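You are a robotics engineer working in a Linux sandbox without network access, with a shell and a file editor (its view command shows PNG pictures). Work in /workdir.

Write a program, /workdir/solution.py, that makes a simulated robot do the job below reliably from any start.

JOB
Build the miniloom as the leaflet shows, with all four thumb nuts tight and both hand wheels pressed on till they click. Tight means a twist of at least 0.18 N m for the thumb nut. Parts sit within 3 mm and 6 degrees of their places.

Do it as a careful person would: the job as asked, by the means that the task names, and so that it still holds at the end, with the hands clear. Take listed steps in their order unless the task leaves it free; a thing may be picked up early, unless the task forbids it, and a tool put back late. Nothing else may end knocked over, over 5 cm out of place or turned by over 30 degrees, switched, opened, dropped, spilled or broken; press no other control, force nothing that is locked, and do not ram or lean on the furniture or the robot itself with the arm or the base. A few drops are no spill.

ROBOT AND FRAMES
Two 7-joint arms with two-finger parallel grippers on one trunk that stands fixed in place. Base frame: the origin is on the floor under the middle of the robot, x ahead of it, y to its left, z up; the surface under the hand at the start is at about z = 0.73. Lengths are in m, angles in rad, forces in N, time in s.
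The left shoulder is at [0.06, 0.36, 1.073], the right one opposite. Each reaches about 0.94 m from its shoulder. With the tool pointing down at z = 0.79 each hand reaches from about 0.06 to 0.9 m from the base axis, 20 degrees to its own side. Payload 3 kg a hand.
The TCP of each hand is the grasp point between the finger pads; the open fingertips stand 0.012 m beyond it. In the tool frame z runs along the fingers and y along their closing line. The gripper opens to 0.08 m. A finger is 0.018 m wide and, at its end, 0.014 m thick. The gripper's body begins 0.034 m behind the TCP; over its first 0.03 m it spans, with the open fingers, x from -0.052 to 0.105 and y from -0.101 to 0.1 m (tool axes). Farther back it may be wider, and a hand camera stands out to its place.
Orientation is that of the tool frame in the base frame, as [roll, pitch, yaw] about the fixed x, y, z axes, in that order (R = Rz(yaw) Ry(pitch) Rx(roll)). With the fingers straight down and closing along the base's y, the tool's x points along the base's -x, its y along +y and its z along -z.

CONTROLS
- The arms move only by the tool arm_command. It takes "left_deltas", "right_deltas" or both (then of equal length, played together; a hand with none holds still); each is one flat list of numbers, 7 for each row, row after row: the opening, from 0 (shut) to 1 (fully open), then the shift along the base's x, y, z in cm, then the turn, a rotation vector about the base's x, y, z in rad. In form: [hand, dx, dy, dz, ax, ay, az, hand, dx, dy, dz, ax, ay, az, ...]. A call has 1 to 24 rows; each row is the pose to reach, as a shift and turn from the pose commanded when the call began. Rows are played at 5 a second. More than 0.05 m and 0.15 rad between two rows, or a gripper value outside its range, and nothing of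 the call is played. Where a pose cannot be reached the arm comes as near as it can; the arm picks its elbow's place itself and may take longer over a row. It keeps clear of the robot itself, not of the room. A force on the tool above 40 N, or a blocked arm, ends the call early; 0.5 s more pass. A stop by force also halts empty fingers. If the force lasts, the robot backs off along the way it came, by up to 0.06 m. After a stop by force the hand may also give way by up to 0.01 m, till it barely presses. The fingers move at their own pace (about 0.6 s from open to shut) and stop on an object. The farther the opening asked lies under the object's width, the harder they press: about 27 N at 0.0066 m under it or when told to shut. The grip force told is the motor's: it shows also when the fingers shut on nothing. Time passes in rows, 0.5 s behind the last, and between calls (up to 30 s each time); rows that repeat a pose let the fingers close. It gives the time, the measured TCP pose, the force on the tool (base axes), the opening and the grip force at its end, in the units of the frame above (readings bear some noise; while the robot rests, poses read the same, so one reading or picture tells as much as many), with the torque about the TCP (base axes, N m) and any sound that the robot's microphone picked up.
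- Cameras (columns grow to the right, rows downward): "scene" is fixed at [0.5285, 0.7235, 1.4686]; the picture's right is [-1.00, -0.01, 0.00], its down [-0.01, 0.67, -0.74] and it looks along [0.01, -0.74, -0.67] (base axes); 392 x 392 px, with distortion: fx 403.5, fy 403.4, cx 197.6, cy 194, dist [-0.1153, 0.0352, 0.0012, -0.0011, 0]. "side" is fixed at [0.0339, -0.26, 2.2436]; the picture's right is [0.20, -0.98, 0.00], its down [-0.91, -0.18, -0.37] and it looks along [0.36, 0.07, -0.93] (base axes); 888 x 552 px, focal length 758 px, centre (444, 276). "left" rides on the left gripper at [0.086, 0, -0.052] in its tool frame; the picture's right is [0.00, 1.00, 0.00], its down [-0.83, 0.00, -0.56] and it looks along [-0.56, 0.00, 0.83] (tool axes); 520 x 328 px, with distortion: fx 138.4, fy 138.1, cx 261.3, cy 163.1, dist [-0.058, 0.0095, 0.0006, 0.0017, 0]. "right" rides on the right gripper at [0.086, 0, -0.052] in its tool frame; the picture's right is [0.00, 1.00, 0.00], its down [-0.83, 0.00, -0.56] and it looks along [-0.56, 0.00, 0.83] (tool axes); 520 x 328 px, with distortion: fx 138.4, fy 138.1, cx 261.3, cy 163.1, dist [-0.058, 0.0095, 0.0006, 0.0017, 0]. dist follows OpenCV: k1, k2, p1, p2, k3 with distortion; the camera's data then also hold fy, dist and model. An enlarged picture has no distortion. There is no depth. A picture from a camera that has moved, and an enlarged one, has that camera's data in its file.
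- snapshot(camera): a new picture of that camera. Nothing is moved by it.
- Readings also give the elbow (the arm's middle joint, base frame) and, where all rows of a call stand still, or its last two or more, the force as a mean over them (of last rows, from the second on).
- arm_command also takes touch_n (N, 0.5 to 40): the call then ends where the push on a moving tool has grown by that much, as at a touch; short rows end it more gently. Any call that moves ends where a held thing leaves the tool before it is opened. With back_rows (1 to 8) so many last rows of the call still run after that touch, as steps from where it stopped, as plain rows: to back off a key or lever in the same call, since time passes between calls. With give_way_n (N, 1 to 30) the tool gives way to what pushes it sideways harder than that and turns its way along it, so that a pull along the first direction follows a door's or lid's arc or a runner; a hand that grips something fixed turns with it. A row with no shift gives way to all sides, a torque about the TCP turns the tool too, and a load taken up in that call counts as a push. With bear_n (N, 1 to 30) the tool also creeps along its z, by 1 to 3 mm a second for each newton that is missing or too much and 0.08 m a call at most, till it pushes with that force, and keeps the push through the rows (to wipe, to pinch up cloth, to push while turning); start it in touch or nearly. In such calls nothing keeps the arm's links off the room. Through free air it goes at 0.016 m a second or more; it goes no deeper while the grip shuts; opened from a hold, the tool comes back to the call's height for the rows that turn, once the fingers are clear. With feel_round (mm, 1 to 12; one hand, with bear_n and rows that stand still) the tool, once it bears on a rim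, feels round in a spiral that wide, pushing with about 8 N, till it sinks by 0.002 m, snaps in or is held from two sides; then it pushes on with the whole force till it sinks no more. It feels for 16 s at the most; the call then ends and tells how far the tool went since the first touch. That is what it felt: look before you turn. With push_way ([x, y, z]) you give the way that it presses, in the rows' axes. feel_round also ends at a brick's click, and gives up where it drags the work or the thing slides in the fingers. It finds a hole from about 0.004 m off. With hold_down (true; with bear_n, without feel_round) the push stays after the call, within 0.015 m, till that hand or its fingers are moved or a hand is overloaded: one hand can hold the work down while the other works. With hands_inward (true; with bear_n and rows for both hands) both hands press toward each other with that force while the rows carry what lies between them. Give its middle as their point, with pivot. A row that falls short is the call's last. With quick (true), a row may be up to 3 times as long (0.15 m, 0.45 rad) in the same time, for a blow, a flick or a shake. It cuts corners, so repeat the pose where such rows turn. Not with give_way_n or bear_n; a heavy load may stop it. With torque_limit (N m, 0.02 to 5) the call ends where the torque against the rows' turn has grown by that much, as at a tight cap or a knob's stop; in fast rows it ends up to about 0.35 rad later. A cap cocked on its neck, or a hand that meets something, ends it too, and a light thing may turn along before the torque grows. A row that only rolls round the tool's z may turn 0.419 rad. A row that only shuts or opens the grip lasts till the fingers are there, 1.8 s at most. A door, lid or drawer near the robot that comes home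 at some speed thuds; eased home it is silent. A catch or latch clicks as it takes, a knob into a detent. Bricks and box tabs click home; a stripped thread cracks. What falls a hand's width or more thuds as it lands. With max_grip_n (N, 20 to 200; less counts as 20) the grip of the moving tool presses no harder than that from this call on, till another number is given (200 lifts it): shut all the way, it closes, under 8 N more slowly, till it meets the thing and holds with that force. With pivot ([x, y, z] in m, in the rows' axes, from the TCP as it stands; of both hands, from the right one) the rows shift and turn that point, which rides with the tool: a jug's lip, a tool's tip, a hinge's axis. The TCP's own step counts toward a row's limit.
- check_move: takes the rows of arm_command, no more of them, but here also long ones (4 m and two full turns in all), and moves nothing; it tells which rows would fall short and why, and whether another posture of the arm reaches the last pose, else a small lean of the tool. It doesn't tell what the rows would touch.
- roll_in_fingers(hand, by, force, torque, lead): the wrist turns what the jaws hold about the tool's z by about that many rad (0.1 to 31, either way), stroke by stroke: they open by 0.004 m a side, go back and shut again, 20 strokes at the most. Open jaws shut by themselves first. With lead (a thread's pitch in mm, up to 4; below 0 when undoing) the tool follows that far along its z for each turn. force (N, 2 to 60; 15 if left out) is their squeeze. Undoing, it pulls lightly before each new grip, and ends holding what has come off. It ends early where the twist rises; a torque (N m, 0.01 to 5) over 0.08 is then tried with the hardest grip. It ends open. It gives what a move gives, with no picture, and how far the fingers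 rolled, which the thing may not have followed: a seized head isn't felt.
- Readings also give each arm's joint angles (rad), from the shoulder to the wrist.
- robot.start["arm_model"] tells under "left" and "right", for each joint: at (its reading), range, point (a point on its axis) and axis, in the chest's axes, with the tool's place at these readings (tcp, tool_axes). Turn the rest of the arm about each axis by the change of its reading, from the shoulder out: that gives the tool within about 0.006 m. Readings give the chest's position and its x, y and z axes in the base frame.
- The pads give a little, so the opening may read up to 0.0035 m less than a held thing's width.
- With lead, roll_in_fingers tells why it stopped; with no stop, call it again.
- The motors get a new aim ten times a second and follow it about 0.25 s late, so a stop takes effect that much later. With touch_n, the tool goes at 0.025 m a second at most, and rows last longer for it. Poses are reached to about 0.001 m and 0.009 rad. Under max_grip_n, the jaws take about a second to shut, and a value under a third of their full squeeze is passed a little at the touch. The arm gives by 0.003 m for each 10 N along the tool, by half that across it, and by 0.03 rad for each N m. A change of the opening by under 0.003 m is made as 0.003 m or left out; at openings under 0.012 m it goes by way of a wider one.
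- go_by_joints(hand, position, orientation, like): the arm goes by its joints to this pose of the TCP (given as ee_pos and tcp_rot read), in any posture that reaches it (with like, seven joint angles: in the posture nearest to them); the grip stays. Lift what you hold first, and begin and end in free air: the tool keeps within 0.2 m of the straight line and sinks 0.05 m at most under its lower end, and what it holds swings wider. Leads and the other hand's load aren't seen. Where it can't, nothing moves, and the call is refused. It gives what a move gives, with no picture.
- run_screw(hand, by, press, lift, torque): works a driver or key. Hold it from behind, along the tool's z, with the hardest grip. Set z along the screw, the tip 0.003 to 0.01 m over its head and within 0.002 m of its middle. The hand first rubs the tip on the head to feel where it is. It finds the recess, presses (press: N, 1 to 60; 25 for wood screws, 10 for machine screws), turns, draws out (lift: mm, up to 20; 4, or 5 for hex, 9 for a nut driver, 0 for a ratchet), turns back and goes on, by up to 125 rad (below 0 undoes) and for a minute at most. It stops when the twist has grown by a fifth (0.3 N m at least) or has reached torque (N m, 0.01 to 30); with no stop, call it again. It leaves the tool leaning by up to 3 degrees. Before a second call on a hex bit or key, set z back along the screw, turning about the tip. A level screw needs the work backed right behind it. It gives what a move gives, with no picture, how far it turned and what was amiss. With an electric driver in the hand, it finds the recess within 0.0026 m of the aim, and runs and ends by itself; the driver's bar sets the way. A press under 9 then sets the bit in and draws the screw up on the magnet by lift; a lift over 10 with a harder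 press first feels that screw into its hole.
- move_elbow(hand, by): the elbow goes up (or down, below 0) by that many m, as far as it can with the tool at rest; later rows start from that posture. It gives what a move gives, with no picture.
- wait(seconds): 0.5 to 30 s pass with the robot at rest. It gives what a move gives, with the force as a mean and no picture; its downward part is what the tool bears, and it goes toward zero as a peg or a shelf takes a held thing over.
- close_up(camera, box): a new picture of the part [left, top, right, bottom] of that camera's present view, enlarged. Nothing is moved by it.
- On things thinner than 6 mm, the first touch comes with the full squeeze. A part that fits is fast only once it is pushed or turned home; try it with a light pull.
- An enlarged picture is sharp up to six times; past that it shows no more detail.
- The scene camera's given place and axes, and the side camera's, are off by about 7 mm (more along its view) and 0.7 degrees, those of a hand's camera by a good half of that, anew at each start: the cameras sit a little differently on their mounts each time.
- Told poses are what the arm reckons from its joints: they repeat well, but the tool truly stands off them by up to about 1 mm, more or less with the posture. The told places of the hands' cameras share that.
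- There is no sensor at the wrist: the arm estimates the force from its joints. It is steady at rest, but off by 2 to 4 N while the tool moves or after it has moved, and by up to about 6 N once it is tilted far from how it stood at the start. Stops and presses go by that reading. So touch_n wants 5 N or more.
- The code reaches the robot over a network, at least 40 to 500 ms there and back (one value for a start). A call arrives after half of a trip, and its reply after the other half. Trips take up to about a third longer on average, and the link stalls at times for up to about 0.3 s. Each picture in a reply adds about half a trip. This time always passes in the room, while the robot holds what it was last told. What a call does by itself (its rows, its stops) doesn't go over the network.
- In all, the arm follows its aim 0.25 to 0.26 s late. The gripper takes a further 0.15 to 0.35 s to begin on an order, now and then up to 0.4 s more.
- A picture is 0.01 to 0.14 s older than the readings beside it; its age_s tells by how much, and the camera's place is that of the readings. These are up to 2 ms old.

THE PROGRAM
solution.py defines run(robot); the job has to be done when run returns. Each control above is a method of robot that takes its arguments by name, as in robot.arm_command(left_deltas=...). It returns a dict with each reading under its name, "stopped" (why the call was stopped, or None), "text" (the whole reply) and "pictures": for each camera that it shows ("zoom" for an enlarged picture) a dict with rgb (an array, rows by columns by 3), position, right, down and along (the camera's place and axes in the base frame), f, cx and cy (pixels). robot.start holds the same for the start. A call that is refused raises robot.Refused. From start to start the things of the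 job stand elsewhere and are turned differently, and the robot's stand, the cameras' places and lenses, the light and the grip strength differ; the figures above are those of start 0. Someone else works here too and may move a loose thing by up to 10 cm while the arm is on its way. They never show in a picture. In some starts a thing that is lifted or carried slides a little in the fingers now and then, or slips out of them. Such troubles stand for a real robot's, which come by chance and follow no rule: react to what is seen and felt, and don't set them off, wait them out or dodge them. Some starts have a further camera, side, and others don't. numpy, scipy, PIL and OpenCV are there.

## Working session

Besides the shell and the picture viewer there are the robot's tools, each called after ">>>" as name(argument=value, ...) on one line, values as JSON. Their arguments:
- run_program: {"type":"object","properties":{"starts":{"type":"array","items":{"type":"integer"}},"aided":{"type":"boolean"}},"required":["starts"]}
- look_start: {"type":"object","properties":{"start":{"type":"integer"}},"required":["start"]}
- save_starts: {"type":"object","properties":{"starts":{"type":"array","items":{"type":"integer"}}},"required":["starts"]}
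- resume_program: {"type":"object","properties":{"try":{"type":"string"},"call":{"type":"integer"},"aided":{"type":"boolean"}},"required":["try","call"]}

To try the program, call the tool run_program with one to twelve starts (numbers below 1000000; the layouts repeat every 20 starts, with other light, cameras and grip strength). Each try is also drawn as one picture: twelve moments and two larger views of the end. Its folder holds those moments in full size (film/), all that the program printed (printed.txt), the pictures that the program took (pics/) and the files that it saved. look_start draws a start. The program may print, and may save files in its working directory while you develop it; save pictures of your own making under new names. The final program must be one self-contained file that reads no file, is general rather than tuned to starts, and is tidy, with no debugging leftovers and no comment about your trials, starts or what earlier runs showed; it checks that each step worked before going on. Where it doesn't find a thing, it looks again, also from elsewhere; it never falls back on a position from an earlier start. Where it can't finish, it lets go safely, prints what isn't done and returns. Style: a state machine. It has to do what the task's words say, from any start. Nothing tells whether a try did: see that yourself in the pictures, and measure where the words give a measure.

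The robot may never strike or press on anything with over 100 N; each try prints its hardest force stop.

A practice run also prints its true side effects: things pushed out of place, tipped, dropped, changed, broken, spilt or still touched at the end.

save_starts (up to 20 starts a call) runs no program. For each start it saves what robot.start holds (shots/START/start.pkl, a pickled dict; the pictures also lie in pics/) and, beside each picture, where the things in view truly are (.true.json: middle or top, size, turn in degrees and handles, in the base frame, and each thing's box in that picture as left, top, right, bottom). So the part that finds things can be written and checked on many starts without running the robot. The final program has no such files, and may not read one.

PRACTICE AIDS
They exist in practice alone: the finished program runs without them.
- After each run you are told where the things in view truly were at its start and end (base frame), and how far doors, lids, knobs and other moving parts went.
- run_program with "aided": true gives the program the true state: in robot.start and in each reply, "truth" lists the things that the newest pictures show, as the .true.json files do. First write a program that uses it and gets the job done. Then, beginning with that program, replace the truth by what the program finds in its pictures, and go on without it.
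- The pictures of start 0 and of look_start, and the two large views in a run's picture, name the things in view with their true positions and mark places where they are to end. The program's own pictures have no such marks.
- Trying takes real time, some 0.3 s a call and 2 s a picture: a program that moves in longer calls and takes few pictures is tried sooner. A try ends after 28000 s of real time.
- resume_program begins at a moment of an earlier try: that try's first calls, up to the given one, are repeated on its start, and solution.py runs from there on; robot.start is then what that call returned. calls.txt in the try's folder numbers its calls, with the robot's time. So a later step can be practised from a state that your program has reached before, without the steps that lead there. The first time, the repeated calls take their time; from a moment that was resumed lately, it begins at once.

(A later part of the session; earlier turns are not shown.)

```bash
cd /workdir && cat src/g_find.py
```

```text
# ---------------------------------------------------------------- finding things

SURE, LIKELY, DOUBTFUL = 0.75, 0.62, 0.4
FAINT_EDGES = 0.09


def redness(view, points):
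    """The red tint at the points (the table has none), and whether the view takes them in."""
    pixels, inside = view.project(points)
    return sample(view.tint[..., 0], pixels.reshape(len(points), -1, 2)).reshape(inside.shape), inside


def find_leaflet(views, origin):
    """The leaflet behind the plate, by the outline of its foot against the table."""
    def band(inset):
        foot = [(inset, y, 0) for y in np.linspace(-190, 190, 12)]
        return np.array(foot + [(0.42 * z, s * (210 - inset), z) for s in BOTH for z in range(15, 90, 15)]) * MM

    places = np.mgrid[0.16:0.27:0.005, -0.2:0.2:0.007, 0:1].reshape(3, -1).T + origin[:3, 3] - PLATE * MM * Z
    rated = []
    for yaw in range(-9, 10):
        score = 0
        for view, sign in itertools.product(views, BOTH):
            red, inside = redness(view, places[:, None] + carry(at(0, 0, 0, yaw), band(6 * sign)))
            score = score + sign * (np.sign(red - 0.13) * inside).sum(1)
        rated.append((score.max(), pose(places[score.argmax()]) @ at(0, 0, 0, yaw)))
    return Body('leaflet', max(rated, key=lambda pair: pair[0])[1])


def density(tint, kind):
    """How usual the tints are for a kind of thing. All but the table may glare."""
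    def hump(name):
        centre, spread = np.float32(COLOURS.get(name, COLOURS['other']))
        return (1 + (((tint - centre) / spread) ** 2).sum(-1) / 4) ** -3.5 / spread.prod()

    return hump('table') if kind == 'table' else hump(kind.split()[-1]) + 0.03 * hump('glare')


class Backdrop:
    """What a view shows of the known bodies: for each pixel their height, and how usual its colour is for them."""

    def __init__(self, view, bodies):
        self.view = view
        self.height, self.usual = np.zeros(view.rgb.shape[:2], np.float32), density(view.tint, 'other')
        for shape, frame in view.blockers:
            self.height = np.maximum(self.height, view.heights(shape, frame))
        for body in bodies:
            self.add(body)

    def add(self, body):
        heights = self.view.heights(*body)
        nearer = heights > self.height
        self.height[nearer], self.usual[nearer] = heights[nearer], density(self.view.tint[nearer], body.kind)

    def evidence(self, kind, pixels=...):
        """From -1 to 1: how much better the pixels' colours suit a part of this kind than what is known."""
        own = density(self.view.tint[pixels], kind)
        usual = self.usual[pixels] + 0.15 * density(self.view.tint[pixels], 'other')
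        return (own - usual) / (own + usual)


class Volume:
    """The evidence for a kind of part in a grid of cells over the table, and a search for the poses that suit it."""

    CELL = 2.5 * MM

    def __init__(self, kind, backdrops, low, high, upright):
        self.shape, self.corner, self.upright = SHAPES[kind], np.r_[low, TABLE_Z - 2 * self.CELL], upright
        height = np.ptp(self.shape.corners[:, 2]) if upright else 0.17
        size = np.int32(np.r_[np.subtract(high, low), height + 6 * self.CELL] / self.CELL)
        total, count = np.zeros((2, *size[::-1]), np.float32)
        for backdrop in backdrops:
            view, evidence = backdrop.view, backdrop.evidence(kind)
            layers = np.dstack([np.minimum(evidence, 2 * evidence), 2 - backdrop.height])
            lens = np.vstack([np.c_[np.diag(view.focal), view.centre], Z]) @ view.camera[:3, :3].T
            for level in range(size[2]):
                origin = self.corner + level * self.CELL * Z
                seen = cv2.warpPerspective(layers, lens @ np.c_[self.CELL * X, self.CELL * Y, origin - view.eye],
                                           size[:2].tolist(), flags=cv2.WARP_INVERSE_MAP | cv2.INTER_NEAREST)
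                shown = 2 - seen[..., 1] < origin[2]
                total[level] += seen[..., 0] * shown
                count[level] += shown
        self.cells = np.where(count > 0, np.maximum(total / (count + 0.3), -1), np.float32(-0.5)).T
        self.random = np.random.default_rng(0)
        margin = 7 * MM
        points = self.random.uniform(self.shape.corners.min(0) - margin, self.shape.corners.max(0) + margin, (3000, 3))
        depth = self.shape.distance(points)
        self.inside, self.shell = points[depth < 0][:100], points[(depth > 3 * MM) & (depth < margin)][:100]

    def index(self, points):
        cells = np.clip(np.round((points - self.corner) / self.CELL), 0, np.subtract(self.cells.shape, 1))
        return tuple(np.moveaxis(cells.astype(int), -1, 0))

    def points_from(self, evidence):
        return self.corner + self.CELL * np.argwhere(self.cells >= evidence)

    def score(self, rotations, places):
        inside, shell = (self.cells[self.index(points @ rotations.swapaxes(1, 2) + places[:, None])].mean(1)
                         for points in (self.inside, self.shell))
        return inside - 0.5 * shell

    def climb(self, likely):
        """Random poses on the likely points, the best of them improved step by step: (score, pose), best first."""
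        random, upright = self.random, self.upright
        draws, kept = (4000, 60) if upright else (10000, 150)
        lies = Rotation.create_group('O').as_matrix()[random.integers(24, size=draws)]
        rotations = turn(np.outer(random.uniform(0, 2 * np.pi, draws), Z))
        if not upright:
            rotations = turn(random.normal(0, 0.5, (draws, 3)) * random.random((draws, 1))) @ rotations @ lies
        places = random.choice(likely, draws) - (rotations @ random.choice(self.inside, draws)[..., None])[..., 0]
        if upright:
            places[:, 2] = TABLE_Z - self.shape.corners[:, 2].min()
        scores = self.score(rotations, places)
        best = np.argsort(-scores)[:kept]
        scores, rotations, places = scores[best], rotations[best], places[best]
        middle, spread = self.inside.mean(0), self.inside.var(0)
        for stride in np.geomspace(6, 0.7, 60 if upright else 200) * MM:
            shifts, turns = random.normal(0, stride, (2, kept, 3)) * (random.random((2, kept, 3)) < 0.6)
            if upright:
                shifts[:, 2] = turns[:, :2] = 0
            turned = rotations @ turn(0.7 * turns / np.sqrt(spread.sum() - spread))
            moved = places + shifts + (rotations - turned) @ middle
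            tried = self.score(turned, moved)
            better = tried > scores
            scores[better], rotations[better], places[better] = tried[better], turned[better], moved[better]
        return [(scores[i], pose(places[i], rotations[i])) for i in np.argsort(-scores)]

    def candidates(self):
        """A few unlike poses at the likeliest place, which is then struck out."""
        likely = self.points_from(min(0.5 * self.cells.max(), self.cells.max()))
        climbed, frames = self.climb(likely), []
        if not self.upright:
            nearest = np.argsort(self.shape.distance(carry(inverse(climbed[0][1]), likely)))[:20 * len(self.shape.skin)]
            climbed = sorted(climbed + self.climb(likely[nearest]), key=lambda pair: -pair[0])
        middle = carry(climbed[0][1], self.inside.mean(0))
        for score, frame in climbed:
            near = length(carry(frame, self.inside.mean(0)) - middle) < 0.03
            if score > max(climbed[0][0] - 0.3, 0.3) and near and all(
                    np.abs(frame[:3, 2] - other[:3, 2]).max() > 0.3 or abs(frame[:3, 0] @ other[:3, 0]) < 0.95
                    or length(frame[:3, 3] - other[:3, 3]) > 7 * MM for other in frames):
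                frames.append(frame)
        likely = self.points_from(0.01)
        self.cells[self.index(likely[self.shape.distance(carry(inverse(climbed[0][1]), likely)) < 6 * MM])] = 0
        return frames[:4 if self.upright else 12]


class Sighting:
    """A part's pose as the pictures give it, and how sure that is (about 0 to 1)."""

    def __init__(self, found, support, allowance):
        self.frame, self.fit, self.support = found.frame, found, support
        self.sure = 0.5 * found.quality + 0.25 * found.weakest + 0.25 * support + allowance


class Scene:
    """Some views, and the bodies in them that are already known."""

    def __init__(self, views, table, known):
        self.views, self.known = views, list(known)
        self.backdrops = [Backdrop(view, [table] + self.known) for view in views]

    def add(self, body):
        self.known.append(body)
        for backdrop in self.backdrops:
            backdrop.add(body)

    def nearest(self, point):
        return sorted(self.views, key=lambda view: length(view.eye - point) - view.project(point)[1])[:4]

    def support(self, kind, frame):
        """The mean evidence of the pixels that a part would take up."""
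        views = self.nearest(frame[:3, 3])
        evidence = np.concatenate([backdrop.evidence(kind, backdrop.view.heights(SHAPES[kind], frame) > backdrop.height)
                                   for backdrop in self.backdrops if backdrop.view in views])
        return evidence.sum() / (len(evidence) + 100)

    def locate(self, kind, frame, spread):
        """Fits a part near `frame`, within `spread` mm. If it lies level, or is seen from one side only,
        just its place and turn on the table are fitted."""
        planar = np.abs(frame[2, :3]).max() > 0.9999 or len(self.views) < 3
        axes = np.eye(3) if planar else frame[:3, :3]
        reach = np.ptp(carry(frame, SHAPES[kind].corners) @ axes, axis=0) / 2
        swing = np.degrees(1.5 * spread * MM / np.sqrt(reach @ reach - reach ** 2))
        freedom = np.r_[spread, spread, spread, swing] * ((1, 1, 0.1, 1e-3, 1e-3, 1) if planar else 1)
        found = fit([(SHAPES[kind], ALONE)], frame, self.nearest(frame[:3, 3]), self.known, freedom,
                    np.geomspace(0.8 * spread, 1.5, 5 if planar else 8), axes, slack=0.6 if len(self.views) < 3 else 1.2)
        collar_up = kind == 'nut' and found.frame[2, 2] < -0.9
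        return Sighting(found, self.support(kind, found.frame), FAINT_EDGES * collar_up)

    def at_rest(self, kind, frame, spread):
        """A sighting near `frame`, laid flat if it nearly is. It is the less sure the more it floats or sinks in."""
        sighting = self.locate(kind, frame, spread)
        flat = settled(kind, sighting.frame)
        if length(flat[2] - sighting.frame[2]) > 0.03 or abs(flat[2, 3] - sighting.frame[2, 3]) > MM:
            sighting = self.locate(kind, flat, 3)
        sighting.frame = settled(kind, sighting.frame)
        skin = Body(kind, sighting.frame).skin
        gaps = [max(body.shape.distance(carry(inverse(body.frame), skin)).min(), 0) for body in self.known]
        sighting.sure -= np.clip(0.05 * (abs(min(gaps + [skin[:, 2].min() - TABLE_Z])) / MM - 1.5), 0, 0.3)
        return sighting

    def tip_shows(self, frame):
        """The evidence for bright metal, and for its outline, where a beam in this pose has its long tip."""
        outline = fit([(BEAM_TIP, ALONE)], frame, self.nearest(frame[:3, 3]),
                      self.known + [(SHAPES['beam'], frame @ at(0, 0, 0, 180))], (1, 1, 0.5, 0.1, 0.1, 0.1), (1.5, 1))
        points, evidence = carry(frame, np.outer([103, 105, 107], X * MM)), []
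        for backdrop in self.backdrops:
            pixels, inside = backdrop.view.project(points)
            if backdrop.view in self.nearest(frame[:3, 3]) and inside.all():
                pixels = tuple(np.int32(np.round(pixels)).T[::-1])
                if (backdrop.height[pixels] < points[:, 2]).all():
                    evidence.append(backdrop.evidence('rail', pixels).mean())
        return outline.quality + 0.5 * np.median(evidence or 0)

    def right_way_round(self, kind, sighting):
        """The sighting, or a surer one with the part turned over where it lies."""
        frame, shape = sighting.frame, SHAPES[kind]
        if kind == 'beam':
            return self.at_rest(kind, max((frame, frame @ at(0, 0, 0, 180)), key=self.tip_shows), 4)
        if on_peg(kind, frame):
            return sighting if frame[1, 0] < 0 else self.at_rest(kind, frame @ at(4, 0, 0, 180), 4)
        middle, rivals = pose(shape.skin.mean(0)), []
        for rotation in (X / 2,) if kind in ('keeper', 'rail') else (X, Y, Z):
            turned = frame @ middle @ pose(rotation=turn(np.pi * rotation)) @ inverse(middle)
            rise = carry(frame, shape.corners)[:, 2].min() - carry(turned, shape.corners)[:, 2].min()
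            rivals.append(self.at_rest(kind, shifted(turned, rise * Z), 5))
        rival = max(rivals, key=lambda other: other.sure)
        return rival if rival.sure > sighting.sure + 0.015 else sighting

    def best_of(self, kind, frames, upright):
        """The surest sighting from any of these poses that does not run into a known body, or None."""
        sightings = [self.at_rest(kind, frame, 7) for frame in frames]
        best = max((sighting for sighting in sightings if not overlaps(Body(kind, sighting.frame), self.known)),
                   key=lambda sighting: sighting.sure, default=None)
        return self.right_way_round(kind, best) if best and (kind in ('beam', 'wheel') or not upright) else best


def find_parts(bench, views, low, high, guesses, upright):
    """Adds to the bench the missing parts that the views show at the guessed poses or within the bounds,
    the large and the clear ones first. Returns the places that are worth a closer look."""
    scene, leads = Scene(views, bench.table, bench.bodies()), {}
    low, high = np.maximum(low, bench.low - 0.03), np.minimum(high, bench.high + 0.06)

    def tries(kind):
        yield from ([frame] for other, frame in guesses if other == kind)
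        volume = Volume(kind, scene.backdrops, low, high, upright)
        yield from (volume.candidates() for _ in range(bench.unfound(kind) + 3))

    for bar, kind in itertools.product((SURE, LIKELY), sorted(SEATS, key=lambda kind: -len(SHAPES[kind].skin))):
        for frames in tries(kind) if bench.unfound(kind) else ():
            sighting = scene.best_of(kind, frames, upright)
            if sighting and sighting.sure > bar:
                bench.loose.append(Body(kind, sighting.frame))
                scene.add(bench.loose[-1])
                if not bench.unfound(kind):
                    break
            elif sighting and bar == LIKELY and sighting.sure > leads.get(kind, (DOUBTFUL,))[0]:
                leads[kind] = sighting.sure, sighting.frame[:3, 3]
    return [place for kind, (_, place) in leads.items() if bench.unfound(kind)]


def settled(kind, frame):
    """The most nearly upright of the poses that look alike; one that all but lies flat is laid flat."""
    alike = {'keeper': 180, 'rail': 180, 'beam': 45, 'wheel': 1}.get(kind, 360)
    frame = max((frame @ pose(rotation=turn(X * np.radians(roll))) for roll in range(0, 360, alike)),
                key=lambda rolled: rolled[2, 2])
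    middle = pose(SHAPES[kind].skin.mean(0))
    face = np.argmax(np.abs(frame[2, :3]))
    tilt = Rotation.align_vectors([Z], [frame[:3, face] * np.sign(frame[2, face])])[0].as_rotvec()
    flat = nudged(frame @ middle, np.r_[0, 0, 0, tilt]) @ inverse(middle)
    corners = carry(flat, SHAPES[kind].corners)
    gap = corners[:, 2].min() - TABLE_Z
    if gap < 1.5 * MM and (length(tilt) < 0.3 or kind == 'beam'):
        return shifted(flat, -gap * Z)
    return flat if length(corners - carry(frame, SHAPES[kind].corners)).max() < 2 * MM else frame


def fit_loom(bench, views, spread, plate):
    """Fits the plate together with the parts that sit firmly on it, from several starts if the first fits badly."""
    firm = [part for part in bench.fitted if part.kind in ('frame', 'keeper', 'block')]
    members = [(bench.plate.shape, ALONE)] + [(part.shape, part.seat) for part in firm]
    others = [body for body in bench.bodies(bench.plate, *firm) if length(body.centre - bench.plate.centre) < 0.22]

    def attempt(shift):
        start = shifted(plate, shift * MM)
        return fit(members, start, views, others, (spread, spread, 1, 0.2, 0.2, spread / 3),
                   np.geomspace(spread, 1, 6), expected=levelled(start))

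    best = attempt(0 * X)
    if best.merit < 1.2:
        rival = max((attempt(far * way) for far in (6, -6, 13, -13) for way in (X, Y)), key=lambda found: found.merit)
        best = rival if rival.merit > best.merit + 0.15 else best
    return best


def find_base(view, known):
    """The base plate as one view gives it, or None."""
    scene = Scene([view], Body('table', pose((0.47, 0.1, TABLE_Z))), known)
    frames = Volume('base', scene.backdrops, (0.2, -0.45), (0.9, 0.4), True).candidates()
    sighting = max((scene.locate('base', start, 20) for frame in frames for start in (frame, pose(frame[:3, 3]))),
                   key=lambda found: found.sure, default=None)
    if sighting is None or sighting.support < 0.4:
        return None
    return levelled(sighting.frame if sighting.frame[0, 0] > 0 else sighting.frame @ at(0, 0, 0, 180))


def levelled(plate):
    return pose((*plate[:2, 3], TABLE_Z + PLATE * MM), turn(Z * np.arctan2(plate[1, 0], plate[0, 0])))


def fit_held(part, held, tool, views, others):
    """Fits a part in the fingers; `held` is its pose in the tool's frame as last known. If that no longer matches,
    the ways it can slide between the pads are tried. A long part's slide also shows in how wide it looks."""
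    def attempt(grip, slide, freedom, reaches, fine=False):
        start = grip @ pose(np.array([slide[0], 0, slide[1]]) * MM, turn(Y * np.radians(slide[2])))
        return fit([(part.shape, held)], start, views, others, freedom, reaches, tool[:3, :3], fine=fine)

    def depth_change(found):
        return abs((found.frame - kept.frame)[:3, 3] @ unit(views[0].eye - tool[:3, 3])) / MM

    best = kept = attempt(tool, (0, 0, 0), (1.5, 0.7, 1, 0.3, 1, 0.4), (2.5, 2, 1.5, 1, 1))
    while best.merit < 1.5:
        slid = max((attempt(best.frame, slide, (4, 0.5, 3, 0.2, 4, 0.3), (4, 3, 2, 1.5, 1))
                    for slide in itertools.product((0, -6, 6), (0, -5, 7), (0, -5, 5, -11, 11))),
                   key=lambda found: found.merit - 0.02 * depth_change(found))
        if slid.merit < best.merit + 0.1:
            break
        best = slid
    doubt = length(step_between(kept.frame, best.frame)[3:]) + 0.05 * depth_change(best)
    best = best if best.merit > kept.merit + 0.1 + min(doubt, 0.35) else kept
    if part.kind in LONG_GRIPS:
        if kept.weakest < 0.35:
            slid = max((attempt(tool, (*far * held[:3:2, 0], 0), (4, 0.7, 2, 0.2, 2, 0.3), (4, 3, 2, 1.5, 1))
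                        for far in range(-100, 101, 4)), key=lambda found: found.merit)
            best = slid if slid.merit > max(best.merit - 0.1, 1.45) else best
        best = attempt(best.frame, (0, 0, 0), (3, 0.7, 3, 0.3, 4, 0.4), (1.5, 1, 1, 0.7, 0.7), True)
        change = step_between(ALONE, inverse(kept.frame) @ best.frame)
        best = best if (np.abs(change[::2]) > (1.5 * MM, 3 * MM, 0.025)).any() else kept
    best.frame = inverse(tool) @ best.frame @ held
    return best
```

```bash
cd /workdir && sed -n 276,296p src/f_plan.py; echo ......; sed -n 332,350p src/f_plan.py; echo ......; sed -n 220,248p src/h_build.py; echo ......; sed -n 1,110p src/c_vision.py
```

```text
    def by_both_hands(self, sources, targets):
        """A transfer in which one hand takes the part as it lies and the other puts it in its place."""
        def options(sites, holds):
            rated = [(*self.cheapest(sites, hand, grasp), hand, grasp) for grasp in holds for hand in SIDES]
            return [(cost + grasp.cost, site, hand, grasp) for cost, site, hand, grasp in rated if cost < np.inf]

        kind = sources[0].kind
        picks = options(sources, grasps(kind) + pinches(kind))
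        pairs = itertools.product(picks, options(targets, grasps(kind)) if picks else ())
        for (cost, source, giver, first), (more, target, taker, second) in sorted(pairs, key=lambda pair: pair[0][0] + pair[1][0]):
            frame = meeting({giver: first, taker: second}) if giver != taker and can_share(first, second) else None
            if frame is not None and not self.is_barred(giver, frame @ first.tool):
                air = Site(kind, frame, [], source.part)
                return Transfer(giver, first, source, air, cost + more, Transfer(taker, second, air, target, more))
        return None

    def refuges(self, job, held):
        """Places to put down the part that the job has in hand, the likeliest first."""
        frames = [[job.source.frame]] if job.source.bodies and job.kind != 'nut' else []
        frames += [[frame @ twist for twist in likenesses(kind)] for kind, frame in self.bench.rests
......
            if all(length(place - other) > 0.045 or yaw != turned for other, turned in chosen):
                chosen.append((place, yaw))
        return [[pose(place) @ at(0, 0, 0, yaw + half) @ lie for half in (0, 180)] for place, yaw in chosen]

    def fish_out(self, part):
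        """A transfer that takes a part anyhow and lays it down in the open, as flat as it can."""
        source, kind = self.source(part), part.kind
        for heading in headings(kind, part.frame):
            holds = [grasp for grasp in rough_grasps(kind, part.frame, heading) if source.takes([grasp], FEASIBLE)]
            lies = [pose(rotation=turn(Y * tilt)) @ inverse(heading) @ part.frame for tilt in np.arange(-1, 1, 0.02)]
            lie = min(lies, key=lambda tilted: part.shape.skin.mean(0) @ tilted[2, :3] - (part.shape.corners @ tilted[2, :3]).min())
            for frames in self.free_ground(part, lie)[:40] if holds else ():
                sites = [Site(kind, frame, source.bodies) for frame in frames]
                plain = rough_grasps(kind, frames[0], headings(kind, frames[0])[0])[:6]
                transfer = sites[0].takes(plain, FEASIBLE) and self.best([source], sites, FEASIBLE, holds)
                if transfer:
                    return transfer
        return None

......
            self.leads += find_parts(bench, views, -np.inf, np.inf, bench.rests, upright)
        return self.plan

    def search(self):
        """Looks round a place for missing parts, however they lie."""
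        centre = self.leads[0]
        self.leads = [lead for lead in self.leads if length((lead - centre)[:2]) > 0.05]
        views = self.look_round(centre)
        if length((centre - self.bench.plate.centre)[:2]) < 0.2:
            self.measure_loom(views, 6)
        self.searches += 1
        for upright in (False, True):
            leads = find_parts(self.bench, views, centre[:2] - 0.28, centre[:2] + 0.28, self.guesses + self.bench.rests, upright)
            self.leads += [lead for lead in leads if length((lead - centre)[:2]) > 0.05 and self.searches < 6]
        return self.plan

    def examine_beam(self):
        """Looks closely at both ends of a beam, to be sure which has the long tip."""
        beam = self.examined[-1]
        views = [self.view_from('left' if beam.centre[1] > 0 else 'right', np.r_[beam.centre[:2] - (0.05, 0), TABLE_Z + 0.28],
                                points=carry(beam.frame, 1.25 * beam.shape.corners))]
        scene = self.scene(views, beam)
        sighting = scene.locate('beam', beam.frame, 5)
        if sighting.sure > 0.45:
            beam.frame = max((sighting.frame, sighting.frame @ at(0, 0, 0, 180)), key=scene.tip_shows)
        return self.plan

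    # -- mishaps

......


# ---------------------------------------------------------------- pictures

CONTRAST = np.array([[0.33, 0.34, 0.33], [1.2, -1.2, 0], [0.3, 0.3, -0.6]], np.float32)


def tints(rgb):
    """Two logarithmic colour ratios and the brightness, each against the green table top."""
    logs = np.log(cv2.GaussianBlur(rgb, (0, 0), 0.8) + 6)
    tint = np.dstack([logs[..., 0] - logs[..., 1], logs[..., 1] - logs[..., 2], logs[..., :2].max(-1)])
    green = (tint[..., 0] < -0.08) & (tint[..., 1] > 0.12)
    table = np.median(tint[green], 0) if green.mean() > 0.02 else np.array([-0.25, 0.3, 4.9])
    return (tint - table).astype(np.float32)


class View:
    """A picture with its camera. `mount` corrects the told place of the camera."""

    def __init__(self, picture, mount=None, blockers=()):
        self.rgb = np.asarray(picture['rgb'], np.float32)
        self.contrast = cv2.GaussianBlur(self.rgb @ CONTRAST.T, (0, 0), 0.7)
        self.tint = tints(self.rgb)
        axes = np.array([picture[name] for name in ('right', 'down', 'along')], float).T
        self.told = pose(picture['position'], Rotation.from_matrix(axes).as_matrix())
        self.focal = np.array([picture['f'], picture.get('fy', picture['f'])], float)
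        self.centre = np.array([picture['cx'], picture['cy']], float) - 0.5
        self.dist = np.asarray(picture.get('dist', np.zeros(5)), float)
        self.blockers = list(blockers)
        self.remount(np.eye(4) if mount is None else mount)

    def remount(self, mount):
        self.camera = self.told @ mount
        self.eye = self.camera[:3, 3]

    def project(self, points):
        """Pixels of the points, and whether they lie in the picture."""
        local = carry(inverse(self.camera), points)
        flat = local[..., :2] / np.maximum(local[..., 2:], 1e-3)
        square = np.minimum((flat ** 2).sum(-1, keepdims=True), 6)
        pixels = flat * (1 + self.dist[0] * square + self.dist[1] * square ** 2) * self.focal + self.centre
        size = np.array(self.rgb.shape[1::-1])
        return pixels, (local[..., 2] > 0.02) & ((pixels > 2) & (pixels < size - 3)).all(-1)

    def heights(self, shape, frame):
        """For each pixel of an enlarged picture: the height at which its line of sight meets the body, or 0."""
        heights = np.zeros(self.rgb.shape[:2], np.float32)
        for solid in shape.solids:
            outline = cv2.convexHull(np.int32(np.clip(self.project(carry(frame, solid.corners))[0], -3e4, 3e4)))
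            rows, columns = np.nonzero(cv2.fillConvexPoly(np.zeros(heights.shape, np.uint8), outline, 1))
            rays = np.c_[(np.c_[columns, rows] - self.centre) / self.focal, np.ones(len(rows))] @ self.camera[:3, :3].T
            met = self.eye[2] + solid.meets(carry(inverse(frame), self.eye), rays @ frame[:3, :3]) * -np.abs(rays[:, 2])
            heights[rows, columns] = np.maximum(heights[rows, columns], met)
        return heights

    def unhidden(self, points, bodies):
        free = np.ones(len(points), bool)
        for shape, frame in list(bodies) + self.blockers:
            into = inverse(frame)
            free[free] = ~shape.hides(carry(into, self.eye), carry(into, points[free]), 0.5 * MM)
        return free


def sample(image, pixels):
    pixels = np.asarray(pixels, np.float32)
    return cv2.remap(image, pixels[..., 0], pixels[..., 1], cv2.INTER_LINEAR, borderMode=cv2.BORDER_REPLICATE)


class Edges:
    """The edge points of one body that one view shows, to be matched with the picture."""

    def __init__(self, view, shape, frame, others):
        self.view, self.shape = view, shape
        index, outline = shape.edges_seen_from(carry(inverse(frame), view.eye))
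        points = carry(frame, shape.points[index])
        keep = view.project(points)[1]
        keep[keep] = view.unhidden(points[keep], others)
        self.index, self.outline = index[keep], outline[keep]

    def match(self, frame, reach):
        """For each point: its place, the way across its edge, how far off (m) the picture's
        edge lies that way, the size of a pixel there, and the edge's strength."""
        view = self.view
        points = carry(frame, self.shape.points[self.index])
        tangents = self.shape.tangents[self.index] @ frame[:3, :3].T
        across = unit(np.cross(tangents, points - view.eye))
        pixels = view.project(points)[0]
        along = unit(view.project(points + 1e-4 * tangents)[0] - pixels)
        normal = along[:, ::-1] * (1, -1)
        scale = ((view.project(points + 1e-4 * across)[0] - pixels) * normal).sum(1) / 1e-4
        normal, scale = normal * np.sign(scale)[:, None], np.maximum(np.abs(scale), 1)
        span = np.clip(reach * scale, 2, 40)
        steps = np.arange(-np.ceil(span.max()) - 2, np.ceil(span.max()) + 3)
        line = pixels[:, None] + steps[None, :, None] * normal[:, None]
        profile = sum(sample(view.contrast, line + side * along[:, None]) for side in (-1.0, 0.0, 1.0)) / 3
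        slope = length(profile[:, 2:] - profile[:, :-2])
        slope /= profile[:, :, 0].mean(1, keepdims=True) + 40
        before, middle, after, steps = slope[:, :-2], slope[:, 1:-1], slope[:, 2:], steps[2:-2]
        peaks = (middle >= before) & (middle > after) & (np.abs(steps) <= span[:, None])
        best = np.argmax(peaks * np.sqrt(middle) * np.exp(-(steps / span[:, None]) ** 2), 1)
        pick = np.arange(len(best)), best
        bend = np.minimum(before[pick] + after[pick] - 2 * middle[pick], -1e-9)
        offset = steps[best] + np.clip(0.5 * (before[pick] - after[pick]) / bend, -0.5, 0.5)
        return points, across, offset / scale, 1 / scale, middle[pick] * peaks[pick]

    def equations(self, frame, reach, fine=False):
        """Points, ways across, misses and their weights. `fine` takes the shape's sizes to be exact."""
        points, across, miss, pixel, strength = self.match(frame, reach)
        trust = np.clip(strength / 0.1 - 0.2, 0, 1) * np.where(self.outline, 1, 0.3)
        doubt = np.hypot(0.3 * pixel, 0.04 * MM) if fine else np.hypot(pixel, 0.5 * MM)
```

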